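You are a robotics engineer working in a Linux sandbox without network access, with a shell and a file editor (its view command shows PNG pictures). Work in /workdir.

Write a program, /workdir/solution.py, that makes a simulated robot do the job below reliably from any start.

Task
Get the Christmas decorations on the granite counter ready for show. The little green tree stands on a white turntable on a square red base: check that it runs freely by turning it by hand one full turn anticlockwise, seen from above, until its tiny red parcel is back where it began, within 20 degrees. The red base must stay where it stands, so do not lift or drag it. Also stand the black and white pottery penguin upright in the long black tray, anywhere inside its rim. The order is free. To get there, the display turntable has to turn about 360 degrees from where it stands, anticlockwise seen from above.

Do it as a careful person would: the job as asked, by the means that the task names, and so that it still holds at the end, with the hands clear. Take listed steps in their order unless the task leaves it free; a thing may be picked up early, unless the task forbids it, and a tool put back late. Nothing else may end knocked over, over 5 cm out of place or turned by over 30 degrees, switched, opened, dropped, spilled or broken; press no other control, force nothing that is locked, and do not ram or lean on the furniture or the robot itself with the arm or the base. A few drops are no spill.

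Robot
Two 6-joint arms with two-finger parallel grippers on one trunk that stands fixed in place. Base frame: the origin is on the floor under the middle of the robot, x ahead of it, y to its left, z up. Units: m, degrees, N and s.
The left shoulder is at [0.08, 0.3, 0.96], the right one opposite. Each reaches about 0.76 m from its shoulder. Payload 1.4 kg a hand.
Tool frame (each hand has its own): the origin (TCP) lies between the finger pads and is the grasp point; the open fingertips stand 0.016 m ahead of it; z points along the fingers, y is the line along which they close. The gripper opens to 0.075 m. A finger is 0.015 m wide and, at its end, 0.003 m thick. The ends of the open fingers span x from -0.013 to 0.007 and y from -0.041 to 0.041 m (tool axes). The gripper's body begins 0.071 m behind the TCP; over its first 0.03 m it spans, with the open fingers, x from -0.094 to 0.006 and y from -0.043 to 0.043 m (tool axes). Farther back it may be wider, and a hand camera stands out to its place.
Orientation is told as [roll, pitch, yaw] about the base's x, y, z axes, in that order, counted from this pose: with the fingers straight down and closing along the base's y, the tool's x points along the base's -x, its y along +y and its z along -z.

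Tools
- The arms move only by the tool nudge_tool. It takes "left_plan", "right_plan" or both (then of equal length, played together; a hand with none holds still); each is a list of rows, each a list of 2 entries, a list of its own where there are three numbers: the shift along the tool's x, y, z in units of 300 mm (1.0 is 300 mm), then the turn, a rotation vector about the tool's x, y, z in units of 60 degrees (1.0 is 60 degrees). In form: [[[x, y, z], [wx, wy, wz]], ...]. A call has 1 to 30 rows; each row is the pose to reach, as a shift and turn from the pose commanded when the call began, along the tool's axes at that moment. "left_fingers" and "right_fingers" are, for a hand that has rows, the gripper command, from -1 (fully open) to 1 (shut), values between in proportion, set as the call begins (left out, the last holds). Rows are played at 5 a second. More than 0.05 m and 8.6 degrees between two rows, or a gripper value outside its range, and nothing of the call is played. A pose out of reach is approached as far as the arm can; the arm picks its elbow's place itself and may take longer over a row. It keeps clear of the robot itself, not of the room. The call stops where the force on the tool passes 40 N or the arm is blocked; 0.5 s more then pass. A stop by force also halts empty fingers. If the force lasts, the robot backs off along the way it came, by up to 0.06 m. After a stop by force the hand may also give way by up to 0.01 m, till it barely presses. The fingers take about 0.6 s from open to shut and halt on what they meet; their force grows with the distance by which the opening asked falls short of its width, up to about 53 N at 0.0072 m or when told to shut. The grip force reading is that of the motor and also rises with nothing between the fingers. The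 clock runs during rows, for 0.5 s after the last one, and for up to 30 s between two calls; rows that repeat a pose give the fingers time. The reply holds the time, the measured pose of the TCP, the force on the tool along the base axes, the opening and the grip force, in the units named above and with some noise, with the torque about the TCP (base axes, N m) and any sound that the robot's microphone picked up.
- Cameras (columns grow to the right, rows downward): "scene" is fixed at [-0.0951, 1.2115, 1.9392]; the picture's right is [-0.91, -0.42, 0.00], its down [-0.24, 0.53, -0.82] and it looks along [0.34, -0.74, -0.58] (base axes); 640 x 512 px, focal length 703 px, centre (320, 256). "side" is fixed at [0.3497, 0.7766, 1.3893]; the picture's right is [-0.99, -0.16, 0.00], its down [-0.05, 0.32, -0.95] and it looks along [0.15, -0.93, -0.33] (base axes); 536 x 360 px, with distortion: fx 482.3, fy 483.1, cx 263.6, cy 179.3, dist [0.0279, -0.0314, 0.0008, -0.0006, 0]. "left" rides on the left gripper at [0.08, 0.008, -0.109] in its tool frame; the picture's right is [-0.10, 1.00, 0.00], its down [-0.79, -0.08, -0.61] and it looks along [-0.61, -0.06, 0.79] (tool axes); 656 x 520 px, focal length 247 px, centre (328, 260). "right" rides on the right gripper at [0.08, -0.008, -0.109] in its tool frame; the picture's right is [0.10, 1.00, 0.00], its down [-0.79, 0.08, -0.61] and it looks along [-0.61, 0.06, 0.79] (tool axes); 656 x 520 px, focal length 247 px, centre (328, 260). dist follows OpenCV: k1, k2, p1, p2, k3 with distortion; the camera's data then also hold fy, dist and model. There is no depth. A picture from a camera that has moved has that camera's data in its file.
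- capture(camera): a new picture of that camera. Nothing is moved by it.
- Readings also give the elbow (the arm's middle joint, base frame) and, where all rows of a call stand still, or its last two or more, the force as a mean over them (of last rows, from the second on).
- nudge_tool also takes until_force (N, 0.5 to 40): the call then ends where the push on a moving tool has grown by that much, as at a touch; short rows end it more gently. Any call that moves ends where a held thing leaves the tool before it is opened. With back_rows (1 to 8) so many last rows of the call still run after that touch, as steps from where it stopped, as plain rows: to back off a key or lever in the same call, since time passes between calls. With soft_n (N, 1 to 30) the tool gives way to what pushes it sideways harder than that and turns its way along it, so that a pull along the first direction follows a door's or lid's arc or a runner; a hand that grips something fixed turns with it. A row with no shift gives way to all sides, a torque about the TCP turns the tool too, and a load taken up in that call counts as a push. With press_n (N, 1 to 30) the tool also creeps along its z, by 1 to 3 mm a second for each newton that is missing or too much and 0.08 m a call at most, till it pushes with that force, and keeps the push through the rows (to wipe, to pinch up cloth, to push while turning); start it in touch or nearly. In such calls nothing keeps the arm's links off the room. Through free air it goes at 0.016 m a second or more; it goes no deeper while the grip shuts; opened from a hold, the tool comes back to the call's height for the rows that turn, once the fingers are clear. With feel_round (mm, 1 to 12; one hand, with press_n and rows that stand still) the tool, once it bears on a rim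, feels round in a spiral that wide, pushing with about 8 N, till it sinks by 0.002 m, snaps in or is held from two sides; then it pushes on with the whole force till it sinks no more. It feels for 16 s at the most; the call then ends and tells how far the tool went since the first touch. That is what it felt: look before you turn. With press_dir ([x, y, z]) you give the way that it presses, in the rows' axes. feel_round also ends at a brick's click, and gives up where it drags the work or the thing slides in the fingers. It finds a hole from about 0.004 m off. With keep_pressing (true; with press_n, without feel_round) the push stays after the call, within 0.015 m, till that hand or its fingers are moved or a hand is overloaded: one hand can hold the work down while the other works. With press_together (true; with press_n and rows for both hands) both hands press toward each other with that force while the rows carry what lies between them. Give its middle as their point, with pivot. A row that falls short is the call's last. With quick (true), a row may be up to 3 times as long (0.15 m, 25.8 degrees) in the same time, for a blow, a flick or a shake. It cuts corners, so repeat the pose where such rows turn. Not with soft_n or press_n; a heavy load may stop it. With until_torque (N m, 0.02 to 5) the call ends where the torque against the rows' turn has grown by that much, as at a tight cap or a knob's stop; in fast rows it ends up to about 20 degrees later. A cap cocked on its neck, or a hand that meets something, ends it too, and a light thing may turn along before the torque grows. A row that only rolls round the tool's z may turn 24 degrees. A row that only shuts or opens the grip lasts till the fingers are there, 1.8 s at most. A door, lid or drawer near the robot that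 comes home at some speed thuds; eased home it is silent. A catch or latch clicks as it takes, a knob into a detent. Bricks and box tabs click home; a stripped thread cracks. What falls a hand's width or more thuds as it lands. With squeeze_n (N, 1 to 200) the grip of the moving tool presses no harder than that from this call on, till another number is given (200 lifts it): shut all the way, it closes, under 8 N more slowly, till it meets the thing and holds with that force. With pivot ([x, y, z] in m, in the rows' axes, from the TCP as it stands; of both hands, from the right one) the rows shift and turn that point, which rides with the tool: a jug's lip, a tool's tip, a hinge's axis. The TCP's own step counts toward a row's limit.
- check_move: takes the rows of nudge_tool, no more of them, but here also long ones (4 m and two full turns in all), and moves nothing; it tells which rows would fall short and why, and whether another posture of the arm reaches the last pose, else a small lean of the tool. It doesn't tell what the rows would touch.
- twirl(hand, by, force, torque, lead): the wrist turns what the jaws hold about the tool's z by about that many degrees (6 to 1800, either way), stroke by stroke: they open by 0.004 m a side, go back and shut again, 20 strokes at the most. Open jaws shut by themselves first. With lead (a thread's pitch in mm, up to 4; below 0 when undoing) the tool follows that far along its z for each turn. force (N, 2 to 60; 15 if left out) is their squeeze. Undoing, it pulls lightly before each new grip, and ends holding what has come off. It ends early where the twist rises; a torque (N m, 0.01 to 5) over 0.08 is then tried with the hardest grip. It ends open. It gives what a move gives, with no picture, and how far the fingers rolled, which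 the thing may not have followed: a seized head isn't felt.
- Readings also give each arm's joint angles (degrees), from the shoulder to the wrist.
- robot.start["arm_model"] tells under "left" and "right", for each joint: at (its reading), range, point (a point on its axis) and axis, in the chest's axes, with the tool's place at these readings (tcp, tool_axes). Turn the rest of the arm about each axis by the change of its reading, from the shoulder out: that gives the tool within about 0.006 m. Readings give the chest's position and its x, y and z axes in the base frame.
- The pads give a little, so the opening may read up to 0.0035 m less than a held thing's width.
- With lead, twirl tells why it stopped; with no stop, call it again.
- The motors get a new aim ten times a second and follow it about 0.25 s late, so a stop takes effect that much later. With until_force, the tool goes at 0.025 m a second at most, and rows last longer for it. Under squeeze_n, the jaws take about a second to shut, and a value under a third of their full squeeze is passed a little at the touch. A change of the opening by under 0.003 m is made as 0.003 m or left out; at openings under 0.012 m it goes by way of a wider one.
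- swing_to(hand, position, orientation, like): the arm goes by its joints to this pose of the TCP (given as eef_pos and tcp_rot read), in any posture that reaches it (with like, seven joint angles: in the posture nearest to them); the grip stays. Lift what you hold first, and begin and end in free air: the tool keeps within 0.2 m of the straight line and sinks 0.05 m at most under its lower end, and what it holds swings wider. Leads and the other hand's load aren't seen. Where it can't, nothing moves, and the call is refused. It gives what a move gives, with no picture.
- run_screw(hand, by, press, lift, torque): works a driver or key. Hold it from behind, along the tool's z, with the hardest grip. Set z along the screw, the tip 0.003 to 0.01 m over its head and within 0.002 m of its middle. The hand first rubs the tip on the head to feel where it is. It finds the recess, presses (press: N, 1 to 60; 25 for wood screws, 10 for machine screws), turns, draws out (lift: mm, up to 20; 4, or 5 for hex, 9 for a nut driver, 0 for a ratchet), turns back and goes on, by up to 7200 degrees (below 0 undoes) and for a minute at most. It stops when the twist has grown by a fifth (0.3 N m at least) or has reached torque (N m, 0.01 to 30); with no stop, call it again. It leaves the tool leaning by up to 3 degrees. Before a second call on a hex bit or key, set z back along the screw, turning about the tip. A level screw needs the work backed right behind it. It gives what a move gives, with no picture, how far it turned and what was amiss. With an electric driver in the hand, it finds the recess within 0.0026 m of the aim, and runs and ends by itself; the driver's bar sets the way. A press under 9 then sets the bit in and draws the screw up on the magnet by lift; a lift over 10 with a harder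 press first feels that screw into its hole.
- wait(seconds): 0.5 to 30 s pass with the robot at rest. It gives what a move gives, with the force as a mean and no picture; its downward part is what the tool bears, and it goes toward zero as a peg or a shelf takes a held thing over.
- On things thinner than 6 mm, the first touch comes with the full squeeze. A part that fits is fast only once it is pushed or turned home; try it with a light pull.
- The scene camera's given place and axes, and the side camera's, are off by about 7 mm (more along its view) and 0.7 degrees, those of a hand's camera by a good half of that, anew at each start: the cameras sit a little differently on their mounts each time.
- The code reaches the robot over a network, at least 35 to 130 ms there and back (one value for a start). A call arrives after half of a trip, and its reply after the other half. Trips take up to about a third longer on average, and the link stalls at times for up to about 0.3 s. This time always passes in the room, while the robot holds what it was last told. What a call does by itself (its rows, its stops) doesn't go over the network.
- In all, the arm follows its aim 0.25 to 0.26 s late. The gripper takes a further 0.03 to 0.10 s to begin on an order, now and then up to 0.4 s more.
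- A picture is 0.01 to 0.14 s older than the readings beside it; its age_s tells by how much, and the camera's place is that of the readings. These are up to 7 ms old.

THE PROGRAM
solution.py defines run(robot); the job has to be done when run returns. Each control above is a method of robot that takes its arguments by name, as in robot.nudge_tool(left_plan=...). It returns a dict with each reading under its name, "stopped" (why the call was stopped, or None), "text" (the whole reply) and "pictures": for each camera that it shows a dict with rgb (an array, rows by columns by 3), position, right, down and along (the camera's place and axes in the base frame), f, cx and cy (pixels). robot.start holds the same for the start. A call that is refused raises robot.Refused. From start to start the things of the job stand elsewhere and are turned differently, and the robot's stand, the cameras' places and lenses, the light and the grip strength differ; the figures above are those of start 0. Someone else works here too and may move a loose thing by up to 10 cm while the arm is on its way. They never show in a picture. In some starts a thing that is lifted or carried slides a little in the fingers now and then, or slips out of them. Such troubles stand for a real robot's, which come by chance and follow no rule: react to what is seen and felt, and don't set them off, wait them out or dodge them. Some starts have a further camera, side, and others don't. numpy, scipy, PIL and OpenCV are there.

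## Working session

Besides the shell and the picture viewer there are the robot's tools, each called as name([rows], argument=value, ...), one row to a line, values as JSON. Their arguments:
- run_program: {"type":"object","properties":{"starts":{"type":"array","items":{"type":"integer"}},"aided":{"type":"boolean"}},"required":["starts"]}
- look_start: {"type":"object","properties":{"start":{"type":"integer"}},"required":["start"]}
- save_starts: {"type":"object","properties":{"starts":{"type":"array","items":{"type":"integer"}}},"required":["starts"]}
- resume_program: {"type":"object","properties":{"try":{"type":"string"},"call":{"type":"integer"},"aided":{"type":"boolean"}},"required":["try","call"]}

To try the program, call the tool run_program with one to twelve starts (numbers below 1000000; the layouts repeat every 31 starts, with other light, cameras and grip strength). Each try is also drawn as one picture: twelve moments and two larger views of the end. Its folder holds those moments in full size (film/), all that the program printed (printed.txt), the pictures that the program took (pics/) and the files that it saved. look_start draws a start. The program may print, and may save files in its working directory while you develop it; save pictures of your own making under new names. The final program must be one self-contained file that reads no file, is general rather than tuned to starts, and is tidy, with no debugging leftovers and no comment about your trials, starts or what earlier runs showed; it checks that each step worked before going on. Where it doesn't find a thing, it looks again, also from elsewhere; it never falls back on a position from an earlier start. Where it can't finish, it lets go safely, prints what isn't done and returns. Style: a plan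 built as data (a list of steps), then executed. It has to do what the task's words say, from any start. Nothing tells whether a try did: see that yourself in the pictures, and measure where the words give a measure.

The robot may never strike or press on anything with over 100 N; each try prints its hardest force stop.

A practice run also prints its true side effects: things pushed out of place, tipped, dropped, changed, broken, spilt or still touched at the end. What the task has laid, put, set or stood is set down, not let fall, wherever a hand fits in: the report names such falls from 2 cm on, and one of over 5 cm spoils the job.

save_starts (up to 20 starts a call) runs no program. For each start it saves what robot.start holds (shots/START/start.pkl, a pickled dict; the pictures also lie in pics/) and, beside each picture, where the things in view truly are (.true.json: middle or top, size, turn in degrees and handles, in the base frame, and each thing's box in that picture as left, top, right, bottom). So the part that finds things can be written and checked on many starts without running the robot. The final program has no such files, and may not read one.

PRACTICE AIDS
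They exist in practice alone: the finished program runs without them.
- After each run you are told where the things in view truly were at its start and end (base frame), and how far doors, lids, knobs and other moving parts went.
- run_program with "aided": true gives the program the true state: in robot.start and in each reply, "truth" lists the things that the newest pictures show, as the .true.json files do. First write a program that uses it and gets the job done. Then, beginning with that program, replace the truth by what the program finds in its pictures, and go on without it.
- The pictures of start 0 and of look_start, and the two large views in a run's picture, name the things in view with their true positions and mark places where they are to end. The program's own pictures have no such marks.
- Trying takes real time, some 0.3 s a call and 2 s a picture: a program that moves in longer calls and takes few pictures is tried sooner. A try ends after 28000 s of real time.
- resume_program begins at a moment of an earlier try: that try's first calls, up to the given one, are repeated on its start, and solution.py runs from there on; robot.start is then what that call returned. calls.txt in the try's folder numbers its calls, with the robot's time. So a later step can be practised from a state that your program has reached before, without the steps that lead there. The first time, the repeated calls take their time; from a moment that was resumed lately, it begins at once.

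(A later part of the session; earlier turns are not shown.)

```bash
cd /workdir && ls && wc -l src/* && cat mk.sh && cat lg.sh && sh lg.sh 031_start2 215
```

```text
__pycache__
c1.py
c2.py
c3.py
c4.py
c5.py
c6.py
c7.py
c8.py
c9.py
crops.py
dev.py
dims.py
ds.py
e1.py
e2.py
e3.py
final.py
fing.py
geo.py
j1.py
j2.py
kin.py
lg.sh
m1.py
mk.sh
mont.py
off.py
pc.py
pd.py
pics
pmodel.pkl
post.py
pviews.pkl
pviews2.pkl
r1.py
r2.py
r3.py
r4.py
resume_from.txt
runs
shots
solution.py
sposes.pkl
src
src_v1
src_v2
src_v3
src_v4
src_v5
src_v6
start0
summ.py
sviews.pkl
t1.py
t2.py
t3.py
t4.py
t5.py
t6.py
t7.py
t8.py
t9.py
td.py
v1.py
v10.py
v11.py
v12.py
v13.py
v14.py
v15.py
v16.py
v2.py
v3.py
v4.py
v5.py
v6.py
v7.py
v8.py
v9.pkl
v9.py
vis.py
w1.py
w2.py
w3.pkl
w3.py
w4.py
x1.py
x2.py
x3.py
x5.py
x6.py
x7.py
x8.py
x9.py
xlib.py
zoom.py
  117 src/a_geometry.py
  104 src/b_things.py
  260 src/c_vision.py
  179 src/d_arm.py
  114 src/e_turn.py
  252 src/f_penguin.py
   39 src/g_plan.py
 1065 total
cd /workdir; cat src/[a-g]_*.py > final.py; cat final.py dev.py $1 > solution.py; python -m py_compile solution.py
cut -c1-${2:-235} runs/$1/out.txt | grep -v "bring \|park\|find tray\|post:\|tree display"
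    find penguin: [ 0.6852 -0.0643  0.9068] tilt 4 q 0.96 l 0.82 yaw -91 head in tool [-117.3   46.5  332.4] | true [0.675, -0.042, 0.994] -90.0 0
    GRASP right az 0 dip 22 short 0 gaps [ 38. 127.  11.   8. 147.  26.] sides (0.0375, 0.0375) penguin [ 0.6826 -0.0651  0.9077] yaw 269 place [ 0.5537 -0.0647  0.9186] post [ 0.007 -0.077  0.003]
    find penguin: [ 0.6844 -0.0643  0.91  ] tilt 4 q 0.95 l 0.89 yaw -91 head in tool [-108.9    9.9  310.5] | true [0.675, -0.042, 0.994] -90.0 0
    GRASP right az 0 dip 22 short 0 gaps [ 38. 127.  12.   8. 147.  26.] sides (0.0375, 0.0375) penguin [ 0.6833 -0.0645  0.9103] yaw 269 place [ 0.5536 -0.0641  0.9211] post [ 0.006 -0.077  0.003]
#6 t=127.7 approach r at [ 0.5794 -0.0569  1.0737] dip 25 az -1 lag [-2.8 -3.4  0.6] [ 0.1  0.6 -0.1] F [-5.3, -3.9, -2.5] w 0.0748 g 0.1 el 69.8 
    find penguin: [ 0.6805 -0.051   0.9223] tilt 3 q 0.94 l 0.57 yaw -91 head in tool [  1.6  11.  116.4] | true [0.675, -0.042, 0.994] -90.0 0
#8 t=132.5 approach r at [ 0.6353 -0.0463  1.0621] dip 21 az -0 lag [-2.9  0.2  4.2] [ 0.3 -0.1 -0.3] F [-1.9, 0.2, 0.3] w 0.0748 g 0.0 el 58.7 
    follow penguin: [ 0.7007 -0.0656  0.9261] tilt 5 q 0.31 l 0.26 yaw -106 head in tool [  7.6 -14.1  80.9] | true [0.746, -0.049, 0.994] -90.0 0
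>>> Approach: the penguin is no longer where it stood.
#10 t=137.4 withdraw/let_go r at [ 0.5772 -0.0471  1.1183] dip 21 az -1 lag [ 4.4 -0.4 -5.4] [-0.6  0.6  0. ] F [4.6, 2.4, 2.6] w 0.0748 g 0.0 el 63.9 
    find penguin: [ 0.7562 -0.0732  0.9046] tilt 3 q 0.87 l 0.93 yaw -91 head in tool [-162.5   22.2  384.5] | true [0.746, -0.049, 0.994] -90.0 0
    GRASP right az -6 dip 2 short 0.004 gaps [ -0. 108.   7.   8. 134.  14.] sides (0.024, 0.0375) penguin [ 0.7566 -0.0729  0.9038] yaw 269 place [ 0.5533 -0.0508  0.9177] post [-0.068 -0.069  0.006]
    find penguin: [ 0.7591 -0.0733  0.9089] tilt 3 q 0.90 l 0.98 yaw -91 head in tool [-153.4  -25.7  360.3] | true [0.746, -0.049, 0.994] -90.0 0
    GRASP right az -6 dip 2 short 0.007 gaps [ -0. 107.   8.   8. 133.  15.] sides (0.024, 0.0375) penguin [ 0.7595 -0.0729  0.9074] yaw 269 place [ 0.5539 -0.0505  0.9209] post [-0.071 -0.069  0.007]
#17 t=166.6 approach r at [ 0.6448 -0.0343  1.0733] dip 22 az -7 lag [-1.6 -1.4  3.4] [0.3 0.1 0.2] F [-4.2, -2.7, -2.0] w 0.0616 g 0.1 el 30.3 
    find penguin: [ 0.7528 -0.0569  0.9258] tilt 2 q 0.95 l 0.61 yaw -92 head in tool [  2.2  -6.8 120.3] | true [0.746, -0.049, 0.994] -90.0 0
#19 t=173.7 approach r at [ 0.698  -0.0294  1.0549] dip 4 az -7 lag [-2.6  1.2  4.8] [0.1 0.3 0.1] F [-12.4, -6.9, -1.8] w 0.0616 g 0.1 el 50.8 
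    follow penguin: [ 0.7522 -0.0517  0.9231] tilt 1 q 0.89 l 0.55 yaw -92 head in tool [ 27.8 -14.   60.5] | true [0.746, -0.049, 0.994] -90.0 0
#21 t=177.2 approach r at [ 0.7278 -0.0368  1.0639] dip 3 az -6 lag [-2.   0.4  9.2] [-0.  -0.6 -0.3] F [-4.1, -1.0, 0.0] w 0.0616 g 0.0 el 30.7 
    follow penguin: [ 0.7538 -0.0486  0.9244] tilt 1 q 0.86 l 0.46 yaw -92 head in tool [37.1 -7.7 31. ] | true [0.746, -0.049, 0.994] -90.0 0
#23 t=181.2 reach_head r at [ 0.7415 -0.0386  1.0524] dip 1 az -6 lag [-2.8  0.6 28.8] [ 0.9 -2.  -0.1] F [-4.5, -1.4, 4.2] w 0.0616 g 0.2 el 28.4 
>>> Reach head: something holds the hand back.
#24 t=186.1 withdraw/let_go r at [ 0.6827 -0.0339  1.1052] dip 1 az -6 lag [ 4.  -1.2 -9.9] [-0.5  0.9 -0.1] F [6.3, 4.2, 1.9] w 0.0616 g 0.0 el 53.7 
    find penguin: [ 0.7583 -0.0725  0.9048] tilt 3 q 0.85 l 0.96 yaw -92 head in tool [-163.1   23.5  384.1] | true [0.746, -0.049, 0.994] -90.0 0
    GRASP right az 0 dip 2 short 0.004 gaps [ -1. 132.   2.   8. 155.  10.] sides (0.024, 0.0375) penguin [ 0.758  -0.0724  0.9041] yaw 269 place [ 0.5559 -0.0718  0.919 ] post [-0.069 -0.069  0.006]
    find penguin: [ 0.7621 -0.0716  0.9066] tilt 3 q 0.91 l 0.99 yaw -91 head in tool [-154.2  -11.   364.6] | true [0.746, -0.049, 0.994] -90.0 0
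    GRASP right az -6 dip 2 short 0.007 gaps [ -2. 108.   8.   8. 134.  15.] sides (0.024, 0.0375) penguin [ 0.7589 -0.0724  0.9065] yaw 269 place [ 0.5568 -0.0504  0.9203] post [-0.069 -0.069  0.006]
#31 t=217.5 approach r at [ 0.6438 -0.035   1.0774] dip 22 az -7 lag [-0.7 -1.5  8. ] [ 0.7 -0.4  0. ] F [-0.7, -1.2, 1.3] w 0.061 g 0.1 el 30.8 
    find penguin: [ 0.7518 -0.0566  0.9253] tilt 2 q 0.95 l 0.63 yaw -92 head in tool [  6.8  -5.8 122.2] | true [0.746, -0.049, 0.994] -90.0 0
#33 t=224.7 approach r at [ 0.6985 -0.0286  1.056 ] dip 3 az -6 lag [-1.6  1.8  6.1] [ 0.6 -0.1  0.2] F [0.4, 0.6, 0.4] w 0.061 g 0.0 el 50.4 
    follow penguin: [ 0.7519 -0.0519  0.9231] tilt 1 q 0.88 l 0.54 yaw -92 head in tool [ 29.  -15.2  59.7] | true [0.746, -0.049, 0.994] -90.0 0
#35 t=228.2 approach r at [ 0.7275 -0.0366  1.0606] dip 3 az -6 lag [-2.   0.6  5.9] [-0.1 -0.5 -0.1] F [-6.9, -2.6, -0.6] w 0.061 g 0.3 el 32.4 
    follow penguin: [ 0.7535 -0.0487  0.9243] tilt 1 q 0.89 l 0.44 yaw -92 head in tool [33.9 -7.9 31.5] | true [0.746, -0.049, 0.994] -90.0 0
#37 t=232.1 reach_head r at [ 0.742  -0.0394  1.05  ] dip 1 az -6 lag [-2.4 -0.1 29. ] [ 0.9 -2.3 -0.1] F [-4.0, -1.0, 3.5] w 0.061 g 0.2 el 28.2 
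>>> Reach head: something holds the hand back.
#38 t=237.1 withdraw/let_go r at [ 0.6834 -0.0349  1.103 ] dip 1 az -6 lag [ 4.1 -1.4 -9.7] [-0.5  0.9 -0.1] F [6.1, 3.9, 2.5] w 0.061 g 0.1 el 53.7 
```

```bash
cd /workdir && cat src/f_penguin.py src/g_plan.py
```

```text
# ---------------------------------------------------------------- moving the penguin

# short: by how much the pads stop short of the head's middle; sides: how far from it each open finger is
Grasp = namedtuple("Grasp", "arm azimuth dip short sides")


def gap(thing, pose, middles, radii):
    """The least gap between some balls and the thing's blocks."""
    points, (low, high) = pose.to_local(middles)[..., None, :], np.transpose(thing.blocks, (1, 0, 2))
    outside = np.maximum(low - points, points - high)
    return ((np.linalg.norm(np.maximum(outside, 0), axis=-1) + np.minimum(outside.max(-1), 0)).min(-1) - radii).min()


class Penguin:
    """Takes the penguin by its head, carries it low over the rim and sets it down in the tray."""

    WIDE = FULL_OPENING / 2             # clears the beak whichever way it points
    SIDES = [(WIDE, WIDE), (WIDE, 0.029), (0.029, WIDE), (WIDE, 0.024), (0.024, WIDE), (0.026, 0.026)]
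    DIPS = [22, 19, 16, 13, 10, 7, 4, 2]
    SHORTS = [0.042, 0.032, 0.026, 0.022, 0.019, 0.016, 0.013, 0.01, 0.007, 0.004, 0]
    SHORTEST_HOLD = 0.022               # a grasp that stops any shorter can't hold, but may be worth a closer look
    SQUEEZE = 30
    SHUT = 2 * HEAD_RADIUS - 0.004      # fingers that shut no farther can't flick a slipping head away
    HOVER = 0.037                       # how far above their hold the open fingers pass over the head
    CARRY_HEIGHT = TRAY_RIM + 0.012
    SAG = np.array([0, 1.25, 0.75, 2.65, 0, 0])     # by how much each joint gives under the penguin's weight

    def __init__(self, cell):
        self.cell = cell
        self.arm = self.grasp = None
        self.penguin = self.tray = None
        self.neighbours, self.failed = {}, []
        self.origin = self.goal = self.in_hand = self.level_hand = None
        self.close_by = False

    # ---- choosing the grasp

    def fingers_round(self, grasp):
        """The tool's pose with the head between the open fingers; a level hand takes it a little higher."""
        R = self.penguin.squared().R @ pointing(grasp.azimuth, grasp.dip)
        head = PAD + [np.interp(grasp.dip, [10, 16], [0.003, 0]), np.subtract(*grasp.sides) / 2, grasp.short]
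        return Pose(self.penguin.to_base(HEAD) - R @ head, R)

    def way_in(self, grasp):
        """The stages before the hold, as shifts from it: the hand comes in high, wide of its tight side, and then down."""
        wide = grasp.sides[1] - grasp.sides[0]
        stages = np.array([[-0.11, wide, 0.06], [-0.05, wide, self.HOVER], [0, wide, self.HOVER], [0, 0, self.HOVER]])
        return stages @ (self.penguin.squared().R @ yaw(grasp.azimuth)).T

    def place(self, grasp):
        """Where the way back from the grasp crosses the tray's middle line, but well clear of its ends."""
        start, way = self.tray.to_local(self.penguin.p), heading(grasp.azimuth) @ self.tray.R
        return self.tray.to_base([np.clip(start[0] - start[1] * way[0] / way[1], -0.11, 0.11), 0, TRAY_FLOOR])

    def gaps(self, grasp):
        """By each obstacle: the room that the hand has on its way in and out, and the room that the penguin has."""
        obstacles = [(TRAY, self.tray)] + [(thing, self.tray.squared().carrying(pose)) for thing, pose in self.neighbours.values()]
        finger = FINGER_BALLS + [0, sum(grasp.sides) / 2, 0, 0]
        balls = np.vstack([finger, finger * [1, -1, 1, 1], BODY_BALLS])
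        across = self.place(grasp) - self.penguin.p
        stages = [*self.way_in(grasp), np.zeros(3)]
        way_in = np.linspace(stages[:-1], stages[1:], 5).reshape(-1, 3)
        way_out = np.array([share * across + self.CARRY_HEIGHT * UP for share in np.linspace(0.2, 1, 5)] + [across])
        hand = self.fingers_round(grasp).to_base(balls[:, :3]) + np.vstack([way_in, way_out])[:, None]
        load = self.penguin.p + 0.04 * UP + way_out
        return [(gap(*obstacle, hand, balls[:, 3]), gap(*obstacle, load, 0.032)) for obstacle in obstacles]

    def in_reach(self, grasp):
        pose = self.fingers_round(grasp)
        return grasp.arm.reaches(pose.shifted(max(0.005 - grasp.short, 0) * heading(grasp.arm.azimuth_to(pose.p))))

    def grasps_from(self, arm, azimuth, sides=SIDES[0]):
        """The deepest grasp within reach at each dip, down to a dip that takes in the whole head."""
        grasps = []
        for dip in self.DIPS:
            grasps += list(takewhile(self.in_reach, (Grasp(arm, azimuth, dip, short, sides) for short in self.SHORTS)))[-1:]
            if grasps and grasps[-1].short == 0:
                break
        return grasps

    def drawback(self, grasp):
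        """Grows as a grasp gets tight for room, narrow, stretched, slanted, close to the beak or like one that failed."""
        pose = self.fingers_round(grasp)
        room = sum(2000 * max(0.01 - hand, 0) + 100 * max(0.03 - hand, 0) + 700 * max(-load, 0) for hand, load in self.gaps(grasp))
        narrow = 30000 * np.sum(np.subtract(self.WIDE, grasp.sides) ** 2)
        short = np.interp(grasp.short, [0, 0.013, self.SHORTEST_HOLD, self.SHORTS[0]], [0, 9, 35, 335])
        stretch = short - 0.2 * grasp.dip + 20 * np.linalg.norm(pose.p - grasp.arm.pivots[0])
        slant = 0.05 * abs(grasp.azimuth) + 0.05 * abs(grasp.azimuth - grasp.arm.azimuth_to(pose.p))
        _, aside, ahead = (self.penguin.R @ (BEAK_TIP - HEAD)) @ pose.R
        beak = 200 * max(abs(aside) - HEAD_RADIUS, 0) + 400 * max(abs(aside) + 0.003 - grasp.sides[int(aside > 0)], 0)
        failed = sum(3 + max(15 - abs(grasp.azimuth - other.azimuth), 0) for other, where in self.failed
                     if other.arm is grasp.arm and np.linalg.norm(where - self.penguin.p) < 0.04)
        return room + narrow + stretch + slant + beak * (ahead + grasp.short < FINGERTIP) + failed

    def choose_grasp(self, arms):
        ways = [way for arm in arms for azimuth in range(-42, 43, 6) for way in self.grasps_from(arm, azimuth)]
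        self.choose([way._replace(sides=sides) for way in ways for sides in self.SIDES])

    def choose(self, grasps):
        if not grasps:
            raise Trouble("the penguin is out of reach")
        self.grasp = min(grasps, key=self.drawback)
        self.arm = self.grasp.arm

    def take_in(self, view, penguin, tray):
        """Note where everything stands; a neighbour that this picture doesn't show keeps its place by the tray."""
        counter = tray.squared()
        self.tray, self.penguin = tray, standing_on(view, penguin, counter, 0)
        for thing, pose in ((DISPLAY, find(view, DISPLAY)), (POST, post_near(view, counter, self.penguin.p))):
            if pose is not None:
                self.neighbours[thing.name] = thing, counter.inverse().carrying(pose)

    # ---- steps

    def survey(self):
        """Look over the counter, then again from closer with the hand that will take the penguin."""
        arms = [self.cell.right, self.cell.left]
        view, poses = self.cell.seek([PENGUIN, TRAY], arms)
        self.take_in(view, *poses)
        self.choose_grasp(arms)
        middle = (self.tray.p + self.place(self.grasp)) / 2
        azimuth = 0.6 * self.arm.azimuth_to(middle)
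        lookout = self.arm.within_reach(Pose(middle - 0.16 * heading(azimuth) + 0.22 * UP, pointing(azimuth, LOOKOUT_DIP)), 0.1)
        view, poses = self.cell.seek([PENGUIN, TRAY], [self.arm], first=[lookout])
        self.take_in(view, *poses)
        self.choose_grasp([self.arm])

    def approach(self):
        """Come up over the head in stages, keeping grasp and goal in step with where the readings put the penguin."""
        arm, place, surveyed = self.arm, self.place(self.grasp), self.penguin.p
        tray = self.penguin.squared().inverse().carrying(self.tray)
        self.close_by = True
        self.failed.append((self.grasp, surveyed))
        for stage, (least_dip, within) in enumerate([(20, 0.045), (0, CLOSE), (0, 0.018)]):
            grasp = self.grasp._replace(dip=max(self.grasp.dip, least_dip))
            arm.steer(self.fingers_round(grasp).shifted(self.way_in(grasp)[stage]), opening=sum(grasp.sides), pace=0.015)
            _, self.penguin = arm.look_at(PENGUIN, self.penguin, within)
            if np.linalg.norm((self.penguin.p - surveyed)[:2]) > 0.035:
                raise Trouble("the penguin is no longer where it stood")
            self.tray = self.penguin.squared().carrying(tray)
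            self.choose(self.grasps_from(arm, grasp.azimuth, grasp.sides))
        if self.grasp.short > self.SHORTEST_HOLD:
            raise Trouble(f"the penguin is out of the {arm.side} arm's reach")
        self.goal = place + (self.penguin.p - surveyed) * [0.7, 0.7, 1]

    def reach_head(self):
        """Lower the fingers round the head. Small steps stick and jump, so a miss is mended by coming down anew."""
        arm, aim = self.arm, self.fingers_round(self.grasp)
        wanted = aim.to_local(self.penguin.to_base(HEAD))
        for tolerance in (0.005, 0.006, 0.007, 0.008):
            arm.steer(aim.shifted(self.way_in(self.grasp)[-1]), aim, pace=0.008)
            if np.linalg.norm(arm.within_reach(aim).p - arm.tool.p) > 0.016:
                raise Trouble("something holds the hand back")
            _, self.penguin = arm.look_at(PENGUIN, self.penguin, 0.015)
            head = arm.tool.to_local(self.penguin.to_base(HEAD))
            if np.all(np.abs(head - wanted) < tolerance) and head[2] < self.SHORTEST_HOLD + 0.002:
                self.origin = self.penguin.p
                self.failed.pop()
                return
            aim = aim.shifted(arm.tool.R @ (head - wanted))
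        raise Trouble("can't get the fingers round the penguin's head")

    def grip(self):
        arm = self.arm
        self.in_hand, self.level_hand = arm.tool.inverse().carrying(self.penguin), arm.tool.R
        arm.set_fingers(self.SHUT, squeeze_n=self.SQUEEZE)
        self.look_at_load()

    def lift(self):
        self.bring_foot(self.origin + self.CARRY_HEIGHT * UP, aside=0.04, below=0.006, pace=0.01)

    def carry(self):
        self.bring_foot(np.r_[self.goal[:2], self.origin[2] + self.CARRY_HEIGHT], aside=0.014, below=0.02, pace=0.007)

    def set_down(self):
        """Lower the penguin till the hand sinks no more, and let the tray take its whole weight."""
        self.arm.steer(self.hand_for(self.goal), sag=self.SAG, pace=0.006)
        self.lower()
        self.look_at_load()
        if self.penguin.p[2] - self.goal[2] > 0.011:
            raise Trouble("the penguin doesn't come to rest where it should")

    def let_go(self):
        arm = self.arm
        if self.in_hand is not None:
            arm.set_fingers(max(sum(self.grasp.sides), arm.opening + 0.012))
            self.in_hand = None
        above = arm.tool.shifted(self.HOVER * UP)
        arm.steer(above, above.shifted(0.02 * UP - 0.06 * heading(self.grasp.azimuth)), pace=0.012)
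        self.close_by = False

    def check_tray(self):
        view, (penguin, tray) = self.cell.seek([PENGUIN, TRAY], [self.arm])
        place = tray.to_local(standing_on(view, penguin, tray, TRAY_FLOOR).p)
        if np.any(np.abs(place[:2]) > TRAY_INSIDE - 0.02):
            raise Trouble("the penguin is not inside the rim")
        print(f"The penguin stands in the tray, {1000 * abs(place[1]):.0f} mm from its middle line.")

    def withdraw(self):
        """Put a penguin that is still held back where it stood, or else straight down, and take the hands away."""
        if self.holding():
            self.goal = self.origin
            if not attempt([self.carry]):
                self.goal = np.r_[self.penguin.p[:2], self.origin[2]]
        if self.holding():
            attempt([self.set_down])
        if self.close_by:
            self.let_go()
        self.cell.park_all()

    # ---- the penguin in the hand

    def holding(self):
        return self.in_hand is not None and self.arm.opening > self.SHUT + 0.002

    def look_at_load(self):
        """Find how the penguin hangs in the fingers; if the picture doesn't tell, it hangs as before."""
        if not self.holding():
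            raise Trouble("the penguin is not in the fingers")
        tool = self.arm.tool
        expected = tool.carrying(self.in_hand)
        self.penguin = follow(self.arm.look(), PENGUIN, expected, shift=(0.003, 0.003, 0.006), lean=2) or expected
        self.in_hand = tool.inverse().carrying(self.penguin)

    def hand_for(self, foot):
        """The tool's pose that puts the penguin's foot there, with the hand turned as when it took hold."""
        return self.arm.within_reach(Pose(foot - self.level_hand @ self.in_hand.p, self.level_hand))

    def bring_foot(self, foot, aside, below, pace):
        """Move the penguin till its foot is seen there, or no farther aside or below than given."""
        miss = np.zeros(3)
        for _ in range(3):
            goal = self.hand_for(foot)
            self.arm.steer(goal.shifted(-miss), sag=self.SAG, pace=pace)
            miss += self.arm.tool.p - goal.p
            self.look_at_load()
            error = self.penguin.p - foot
            if np.all(np.abs(error[:2]) < aside) and -below < error[2] < 0.025:
                return
        raise Trouble("can't bring the penguin to where it has to go")

    def lower(self):
        arm, stalls = self.arm, 0
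        for _ in range(20):
            height = arm.tool.p[2]
            arm.move(arm.aim.shifted(-0.005 * UP))
            stalls = stalls + 1 if height - arm.tool.p[2] < 0.0015 else 0
            if stalls == 2:
                break
        arm.move(arm.within_reach(arm.tool))


# ---------------------------------------------------------------- the plan

Job = namedtuple("Job", "goal steps back_off tries")


def make_plan(cell):
    turntable, penguin = Turntable(cell), Penguin(cell)
    return [
        Job("turn the turntable one full turn anticlockwise",
            steps=[turntable.find_display, turntable.reach_tree, turntable.turn_round, turntable.check_base],
            back_off=turntable.withdraw, tries=4),
        Job("stand the penguin in the tray",
            steps=[penguin.survey, penguin.approach, penguin.reach_head, penguin.grip, penguin.lift,
                   penguin.carry, penguin.set_down, penguin.let_go, penguin.check_tray],
            back_off=penguin.withdraw, tries=8),
    ]


def attempt(steps):
    for step in steps:
        try:
            step()
        except Trouble as trouble:
            print(f"{step.__name__.replace('_', ' ').capitalize()}: {trouble}.")
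            return False
    return True


def run(robot):
    undone = make_plan(Cell(robot))
    hands_clear = True
    for job in list(undone):
        for _ in range(job.tries):
            if hands_clear and job in undone:
                if attempt(job.steps):
                    undone.remove(job)
                hands_clear = attempt([job.back_off]) or attempt([job.back_off])
    for job in undone:
        print(f"Not done: {job.goal}.")
```

```bash
cd /workdir && cat src/a_geometry.py src/b_things.py src/d_arm.py
```

```text
"""Turn the little tree's turntable once round and stand the penguin in the tray.

The arm's own readings are only good to a few centimetres, so every contact is guided by the
camera on the same hand: the outline of each thing's shape is fitted to its picture.
Lengths are in metres and angles in degrees.
"""
from collections import namedtuple
from itertools import takewhile

import cv2
import numpy as np
from scipy.ndimage import map_coordinates
from scipy.optimize import least_squares
from scipy.spatial.transform import Rotation


class Trouble(Exception):
    """A step did not have the result that it should have."""


# ---------------------------------------------------------------- geometry

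UP = np.array([0.0, 0.0, 1.0])
FINGERS_DOWN = np.diag([-1.0, 1.0, -1.0])
PER_DEGREE = 0.005      # the shift that counts as much as a turn by one degree


class Pose(namedtuple("Pose", "p R")):
    """A frame: its origin p, and its axes as the columns of R."""

    def to_base(self, points):
        return self.p + np.asarray(points) @ self.R.T

    def to_local(self, points):
        return (np.asarray(points) - self.p) @ self.R

    def shifted(self, by):
        return Pose(self.p + by, self.R)

    def toward(self, other, share):
        return Pose(self.p + share * (other.p - self.p), turn(share * turn_between(self.R, other.R)) @ self.R)

    def distance(self, other):
        return max(np.linalg.norm(other.p - self.p), PER_DEGREE * np.degrees(np.linalg.norm(turn_between(self.R, other.R))))

    def carrying(self, inner):
        """The pose of something whose pose in this frame is `inner`."""
        return Pose(self.to_base(inner.p), self.R @ inner.R)

    def inverse(self):
        return Pose(-self.p @ self.R, self.R.T)

    def squared(self):
        """The frame, turned about its own z axis to face the way that the robot does."""
        return Pose(self.p, self.R @ yaw(-bearing(self.R[:, 0])))


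def turn(vector):
    return Rotation.from_rotvec(vector).as_matrix()


def turn_between(first, second):
    return Rotation.from_matrix(second @ first.T).as_rotvec()


def yaw(angle):
    return turn(np.radians(angle) * UP)


def heading(angle):
    return np.array([np.cos(np.radians(angle)), np.sin(np.radians(angle)), 0.0])


def bearing(vector):
    return np.degrees(np.arctan2(vector[1], vector[0]))


def wrap(angle):
    return (angle + 180) % 360 - 180


def normalised(vectors):
    return vectors / (np.linalg.norm(vectors, axis=-1, keepdims=True) + 1e-12)


def tool_axes(angles):
    return Rotation.from_euler("xyz", angles, degrees=True).as_matrix() @ FINGERS_DOWN


def pointing(azimuth, dip):
    """Tool axes with the fingers toward azimuth, dip below the level, and the camera beneath."""
    return tool_axes([0, dip - 90, azimuth])


def lathe(profile, corners=36):
    spokes = np.array([heading(a) for a in np.arange(corners) * 360 / corners])
    return np.vstack([radius * spokes + height * UP for radius, height in profile])


def rounded_plate(half_x, half_y, radius, height):
    corners = lathe([(radius, height)], 16) @ yaw(11.25).T
    return corners + np.sign(corners) * [half_x - radius, half_y - radius, 0]


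def ball(radius, height):
    angles = np.radians(np.linspace(-90, 90, 17))
    return lathe(zip(radius * np.cos(angles), height + radius * np.sin(angles)), 24)


def grid(xs, ys, zs):
    return np.array([[x, y, z] for x in xs for y in ys for z in zs], float)


def both_sides(points):
    return np.vstack([points, np.asarray(points) * [1, -1, 1]])


# ---------------------------------------------------------------- what the things look like

# parts:  convex pieces, each with the colour in which its outline shows; on one axis, later ones hide earlier ones
# probes: points that must (True) or must not (False) have a colour; those of a round thing
#         are given with x along the line of sight
# anchor: a point that has the first probes' colour, and the pixel stride of the search for it
# repeat: the turn about its axis after which the thing's outline is the same again
# blocks: boxes, by two opposite corners, that the hand has to keep out of
Thing = namedtuple("Thing", "name parts probes anchor stride round repeat blocks")

COUNTER_HEIGHT = 0.934
COUNTER_TOP = grid(np.linspace(0.58, 0.8, 16), np.linspace(-0.3, 0.5, 60), [COUNTER_HEIGHT])

DISC_TOP = 0.0578
DISC = lathe([(0.055, 0.052), (0.055, DISC_TOP)], 48)
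CONES = [(0.0328, 0.0696, 0.125), (0.026, 0.0997, 0.1435), (0.0173, 0.1276, 0.160)]  # radius, foot, tip
TREE = [lathe([(radius, foot), (0, tip)], 48) for radius, foot, tip in CONES]
RED_BASE = np.vstack([rounded_plate(0.0594, 0.0594, 0.003, 0.0082), rounded_plate(0.0594, 0.0594, 0.003, 0.047),
                      rounded_plate(0.0585, 0.0585, 0.0021, 0.0491), rounded_plate(0.0565, 0.0565, 0.0005, 0.05)])
DISPLAY = Thing(
    "tree display",
    parts=[(RED_BASE, "red"), (DISC, "white")] + [(cone, "green") for cone in TREE],
    probes=[(both_sides([[0, 0.021, 0.076], [0, 0.008, 0.085], [0, 0.015, 0.105], [0, 0.008, 0.133]]), "green", True),
            (both_sides([[0, 0.042, 0.085], [0, 0.034, 0.11], [0, 0.023, 0.14], [0, 0.004, 0.175]]), "green", False),
            (grid([-0.058], [-0.04, 0, 0.04], [0.015, 0.035]), "red", True),
            (grid([-0.046], [-0.012, 0, 0.012], [DISC_TOP]), "red", False),
            (grid([-0.046], [-0.012, 0, 0.012], [DISC_TOP]), "green", False)],
    anchor=[0, 0, 0.09], stride=4, round=True, repeat=90,
    blocks=[([-half, -half, 0], [half, half, top]) for half, top in ((0.072, 0.08), (0.042, 0.12), (0.028, 0.17))])

# The parcels' corners, in the turntable's frame with the red one on its x axis.
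PARCELS = {"red": grid([0.0315, 0.045], [-0.006, 0.006], [DISC_TOP, 0.0695]),
           "gold": grid([-0.028, -0.018], [0.030, 0.040], [DISC_TOP, 0.0665])}

# The penguin faces along its x axis.
HEAD_RADIUS = 0.0202
HEAD = np.array([0, 0, 0.1008])
BEAK_TIP = np.array([0.033, 0, 0.0995])
BEAK = np.vstack([grid([0.02], [-0.004, 0.004], [0.0955, 0.1035]), BEAK_TIP])
BODY = lathe([(0.0225, 0), (0.0278, 0.008), (0.0295, 0.02), (0.0303, 0.04), (0.0278, 0.055), (0.0254, 0.068), (0.0189, 0.083)])
BELLY = both_sides([[0.0252, 0.0102, 0.0626], [0.0276, 0.015, 0.0387], [0.0293, 0.0079, 0.0204],
                    [0.0279, 0.003, 0.0656], [0.0338, 0.003, 0.0403], [0.0305, 0.003, 0.0193]])
WING = np.vstack([lathe([(1, 0)], 8) * size + middle for size, middle in (
    ([0.0027, 0.002, 0], [0, 0.0258, 0.0735]), ([0.0033, 0.0013, 0], [0, 0.038, 0.0512]),
    ([0.0027, 0.0029, 0], [0, 0.0365, 0.028]))])
FOOT = grid([0.018, 0.036], [0.004, 0.02], [0, 0.008])
SCARF = lathe([(0.0224, 0.081), (0.0224, 0.0881), (0.017, 0.0881)], 24).reshape(3, 24, 3)[:, :4].reshape(-1, 3)
PENGUIN = Thing(
    "penguin",
    parts=[(BODY, "glossy"), (ball(HEAD_RADIUS, HEAD[2]), "glossy"), (WING, "glossy"), (WING * [1, -1, 1], "glossy"),
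           (BELLY, "white"), (BEAK, None), (FOOT, None), (FOOT * [1, -1, 1], None)]
    + [(SCARF @ yaw(angle).T, "red") for angle in range(0, 360, 45)],
    probes=[(both_sides([[-0.021, 0.004, 0.0835], [-0.017, 0.012, 0.0835], [-0.011, 0.017, 0.0835],
                         [-0.006, 0.0195, 0.0845]]), "red", True),
            (both_sides([[0, 0.025, 0.0845], [0, 0.028, 0.0845]]), "red", False),
            (both_sides([[-0.022, 0.01, 0.071], [-0.016, 0.006, 0.098]]), "red", False),
            (both_sides([[0, 0.012, 0.1], [0, 0.007, 0.112]]), "pied", True),
            (grid([0], [-0.018, 0, 0.018], [0.02, 0.035, 0.05]), "pied", True),
            (both_sides([[0, 0.004, 0.131], [0, 0.021, 0.12], [0, 0.028, 0.1], [0, 0.035, 0.085],
                         [0, 0.046, 0.06], [0, 0.04, 0.015]]), "pied", False)],
    anchor=[-0.021, 0, 0.0835], stride=2, round=True, repeat=360, blocks=[])

TRAY_FLOOR, TRAY_RIM = 0.004, 0.022
TRAY_INSIDE = np.array([0.193, 0.053])
TRAY = Thing(
    "tray",
    parts=[(np.vstack([rounded_plate(0.194, 0.055, 0.014, 0.001), rounded_plate(0.2, 0.06, 0.02, 0.02),
                       rounded_plate(0.2, 0.06, 0.02, TRAY_RIM)]), "black")],
    probes=[(grid(np.linspace(-0.15, 0.15, 5), [-0.025, 0.025], [0.011]), "black", True),
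            (grid(np.linspace(-0.18, 0.18, 7), [-0.05, 0.05], [0.011]), "black", True),
            (grid([-0.185, 0.185], [-0.04, 0, 0.04], [0.011]), "black", True),
            (grid(np.linspace(-0.18, 0.18, 9), [-0.09], [0.011]), "black", False),
            (grid(np.linspace(-0.18, 0.18, 9), [0.09], [0.011]), "black", False),
            (grid([-0.23, 0.23], [-0.04, 0, 0.04], [0.011]), "black", False)],
    anchor=[0, 0, 0.011], stride=7, round=False, repeat=180,
    blocks=[([-1, -1, -1], [1, 1, 0]), ([-0.2, -0.06, 0], [0.2, 0.06, TRAY_FLOOR]),
            ([-0.2, -0.06, 0], [0.2, -0.053, TRAY_RIM]), ([-0.2, 0.053, 0], [0.2, 0.06, TRAY_RIM]),
            ([-0.2, -0.06, 0], [-0.193, 0.06, TRAY_RIM]), ([0.193, -0.06, 0], [0.2, 0.06, TRAY_RIM])])

# The front of an upright that divides the shelves behind the tray; its x axis points into them.
POST_SIDE = 0.0235
POST = Thing(
    "shelves' post",
    parts=[(grid([0], [-POST_SIDE, POST_SIDE], [0, 0.32]), "wood")],
    probes=[(grid([0], [-0.016, 0, 0.016], [0.008, 0.02, 0.04, 0.08, 0.14, 0.2]), "wood", True),
            (grid([0], [-0.034], [0.015, 0.05, 0.09, 0.14, 0.2]), "wood", False),
            (grid([0], [0.034], [0.015, 0.05, 0.09, 0.14, 0.2]), "wood", False),
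            (grid([0], [-0.016, 0, 0.016], [-0.008, -0.02]), "wood", False)],
    anchor=[0, 0, 0.04], stride=4, round=False, repeat=360, blocks=[([-0.008, -POST_SIDE, 0], [0.3, POST_SIDE, 0.4])])

# A finger's outline as its hand's camera sees it, in the tool frame with the gripper shut.
FINGER_EDGE = np.array([[-0.0399, 0, -0.0348], [-0.0177, 0, 0.0001], [-0.0049, 0, 0.0144], [0.0053, 0, 0.0142],
                        [0.0069, 0.0021, 0.0133], [0.0084, 0.0061, -0.0159], [0.0089, 0.0202, -0.0508]])
FINGER = np.vstack([FINGER_EDGE, grid([-0.06, 0.011], [0, 0.028], [-0.062])])
GRIPPER_BODY = grid([-0.094, 0.012], [-0.045, 0.045], [-0.058, -0.14])
FINGERTIP = 0.0144
PAD = np.array([-0.003, 0, 0.001])      # the middle of the finger pads

# The hand as balls, each a middle and a radius: one finger of the shut gripper, then body, wrist and camera.
FINGER_BALLS = np.array([[0, 0, 0.012, 0.004], [0, 0, -0.002, 0.005], [0, 0, -0.016, 0.007],
                         [-0.008, 0, -0.033, 0.013], [-0.015, 0, -0.051, 0.02], [-0.015, 0, -0.062, 0.02]])
BODY_BALLS = np.array([[-0.04, 0, -0.09, 0.048], [-0.03, 0, -0.16, 0.05], [-0.03, 0, -0.23, 0.05], [0.085, 0, -0.115, 0.02]])


# ---------------------------------------------------------------- the arms

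FULL_OPENING = 0.075
JOINTS = [0, 1, 3, 4, 5, 6]     # the readings that belong to the six joints
STRAIGHTEST_ELBOW = 30           # any straighter, and the hand's height is poorly controlled
FRICTION = np.array([0.2, 0.85, 0.75, 0.6, 0.45, 0.3])     # by how much each soft joint trails its aim
LOOKOUT_DIP = 41                # shows the counter's front edge, with the fingertips above anything on it
CLOSE = 0.025                   # how far a thing may seem to shift between two looks from close by


class Arm:
    """One arm with its gripper and camera. `aim` is the pose last commanded, `tool` the one read."""

    def __init__(self, cell, side):
        self.cell, self.side = cell, side
        model = cell.readings["arm_model"][side]
        chest = np.array(cell.readings["chest position"])
        self.rest_joints = np.array(model["at"])[JOINTS]
        self.limits = np.array(model["range"])[JOINTS].T
        self.pivots = np.array(model["point"])[JOINTS] + chest
        self.axes = normalised(np.array(model["axis"])[JOINTS])
        self.rest_tool = Pose(np.array(model["tcp"]) + chest, Rotation.from_matrix(np.array(model["tool_axes"]).T).as_matrix())
        self.aim = self.tool
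        self.mount = calibrate(cell.readings["pictures"][side], self.tool, self.opening)

    @property
    def tool(self):
        return Pose(np.array(self.cell.readings[self.side + "_eef_pos"]), tool_axes(self.cell.readings[self.side + "_tcp_rot"]))

    @property
    def opening(self):
        return self.cell.readings[self.side + "_width"]

    @property
    def joints(self):
        return np.array(self.cell.readings[self.side + "_joint angles"])[JOINTS]

    def azimuth_to(self, point):
        return bearing(point - self.pivots[0])

    def chain(self, joints):
        """The tool's pose at these joint angles, and a point on each joint's axis and its direction."""
        link, pivots, axes = Pose(np.zeros(3), np.eye(3)), [], []
        for pivot, axis, R in zip(self.pivots, self.axes, turn(self.axes * np.radians(joints - self.rest_joints)[:, None])):
            pivots.append(link.to_base(pivot))
            axes.append(link.R @ axis)
            link = Pose(link.to_base(pivot - R @ pivot), link.R @ R)
        return link.carrying(self.rest_tool), np.array(pivots), np.array(axes)

    def solve(self, pose):
        """Joint angles that reach the pose, or None."""
        joints = np.array([0.0, 40, 80, 0, 90, 0])
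        for _ in range(40):
            tool, pivots, axes = self.chain(joints)
            error = np.r_[pose.p - tool.p, 0.2 * turn_between(tool.R, pose.R)]
            if np.linalg.norm(error) < 4e-4:
                return joints
            slope = np.hstack([np.cross(axes, tool.p - pivots), 0.2 * axes]).T
            step = np.degrees(np.linalg.solve(slope.T @ slope + 1e-4 * np.eye(6), slope.T @ error))
            joints = np.clip(joints + step * min(1, 20 / np.abs(step).max()), *self.limits)
        return None

    def postures(self, poses):
        postures = [self.solve(pose) for pose in poses]
        if any(joints is None for joints in postures):
            raise Trouble(f"the {self.side} arm can't reach where it has to go")
        return postures

    def reaches(self, *poses):
        return all(joints is not None and joints[2] > STRAIGHTEST_ELBOW for joints in map(self.solve, poses))

    def within_reach(self, pose, limit=0.03):
        """The pose, drawn toward the shoulder by a little if it has to be."""
        for back in np.linspace(0, limit, 16):
            nearer = pose.shifted(-back * heading(self.azimuth_to(pose.p)))
            if self.reaches(nearer):
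                return nearer
        return pose

    def move(self, *waypoints, opening=None, pace=0.03, **options):
        """Go through the waypoints in straight lines, by at most `pace` a row and gently enough not to set the links swinging."""
        path = [self.aim]
        for goal in waypoints:
            start = path[-1]
            path += [start.toward(goal, share) for share in np.linspace(0, 1, int(start.distance(goal) / 0.01) + 2)[1:]]
        turns = np.abs(np.diff([self.joints, *self.postures(path[1:])], axis=0)).max(1)
        way = np.cumsum([0] + [max(a.distance(b), PER_DEGREE * angle, 1e-6) for a, b, angle in zip(path, path[1:], turns)])
        if opening is not None:
            options[self.side + "_fingers"] = float(max(1 - 2 * opening / FULL_OPENING, -1))
        calls = int(np.ceil(way[-1] / pace / 25))
        speeds = np.r_[np.convolve(np.ones(int(np.ceil(way[-1] / pace / calls))), np.ones(5)), 0]
        for call in range(calls):
            marks = np.interp((call + np.cumsum(speeds) / speeds.sum()) * way[-1] / calls, way, np.arange(len(path)))
            self.play([path[int(mark)].toward(path[int(np.ceil(mark))], mark % 1) for mark in marks], options)

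    def play(self, poses, options):
        rows = [[(self.aim.to_local(pose.p) / 0.3).tolist(),
                 (np.degrees(self.aim.R.T @ turn_between(self.aim.R, pose.R)) / 60).tolist()] for pose in poses]
        try:
            self.cell.readings = self.cell.robot.nudge_tool(**{self.side + "_plan": rows}, **options)
        except self.cell.robot.Refused as refusal:
            raise Trouble(f"a move was refused: {refusal}")
        stopped = self.cell.readings["stopped"]
        self.aim = self.tool if stopped else poses[-1]
        if stopped or np.linalg.norm(self.tool.p - self.aim.p) > 0.09:
            raise Trouble(f"the {self.side} arm fell short ({stopped or 'held back'})")

    def steer(self, *waypoints, sag=0, **options):
        """Like move, but each joint's aim leads it by as much as friction and a load will hold it back."""
        postures, aims = [self.joints, *self.postures(map(self.within_reach, waypoints))], []
        for here, there in zip(postures, postures[1:]):
            lead = FRICTION * np.clip(2 * (there - here), -1, 1) - sag
            aims += [self.chain(joints + lead)[0] for joints in (here, there)]
        self.move(*aims, **options)

    def set_fingers(self, opening, **options):
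        self.move(self.aim, opening=opening, **options)

    def look(self):
        tool, finger = self.tool, FINGER + [0, self.opening / 2, 0]
        picture = self.cell.robot.capture(camera=self.side)["pictures"][self.side]
        return View(picture, tool.carrying(self.mount),
                    [tool.to_base(solid) for solid in (finger, finger * [1, -1, 1], GRIPPER_BODY)])

    def look_at(self, thing, expected, within):
        """A new view and the thing's pose in it, which has to be near the one expected."""
        view = self.look()
        pose = follow(view, thing, expected) if within <= CLOSE else None
        pose = pose or find(view, thing, expected.p, within)
        if pose is None or np.linalg.norm(pose.to_base(thing.anchor[2] * UP) - expected.to_base(thing.anchor[2] * UP)) > within:
            raise Trouble(f"the {thing.name} is no longer where it stood")
        return view, pose


class Cell:
    """The robot, its newest readings, and the places from which its hands look over the counter."""

    def __init__(self, robot):
        self.robot, self.readings = robot, robot.start
        self.left, self.right = Arm(self, "left"), Arm(self, "right")
        self.raised = set()

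    def parking(self, arm):
        return Pose(np.array([0.31, 0.27 if arm is self.left else -0.21, 1.0]), pointing(0, 80))

    def lookouts(self, arm):
        places = {"left": [(0.38, 0.24, 1.15, -5), (0.40, 0.12, 1.17, -20), (0.40, 0.30, 1.12, 10)],
                  "right": [(0.38, -0.17, 1.15, 12), (0.40, -0.05, 1.17, 25), (0.41, -0.18, 1.12, 0)]}
        return [Pose(np.array(place[:3]), pointing(place[3], LOOKOUT_DIP)) for place in places[arm.side]]

    def bring(self, arm, pose, opening=0):
        """Take one hand to a pose high before the counter, with the other out of its way."""
        for other in self.raised - {arm}:
            self.park(other)
        if arm not in self.raised:
            arm.move(self.parking(arm), opening=0)
            self.raised.add(arm)
        arm.move(pose, opening=opening)

    def park(self, arm):
        arm.move(self.lookouts(arm)[0], self.parking(arm))
        self.raised.discard(arm)

    def park_all(self):
        for arm in list(self.raised):
            self.park(arm)

    def seek(self, things, arms, first=()):
        """Look from one place after another till one picture shows all the things."""
        for arm in arms:
            for lookout in [*first, *self.lookouts(arm)]:
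                self.bring(arm, lookout)
                view = arm.look()
                poses = [find(view, thing) for thing in things]
                if None not in poses:
                    return view, poses
        raise Trouble("can't find the " + " and the ".join(thing.name for thing in things))
```

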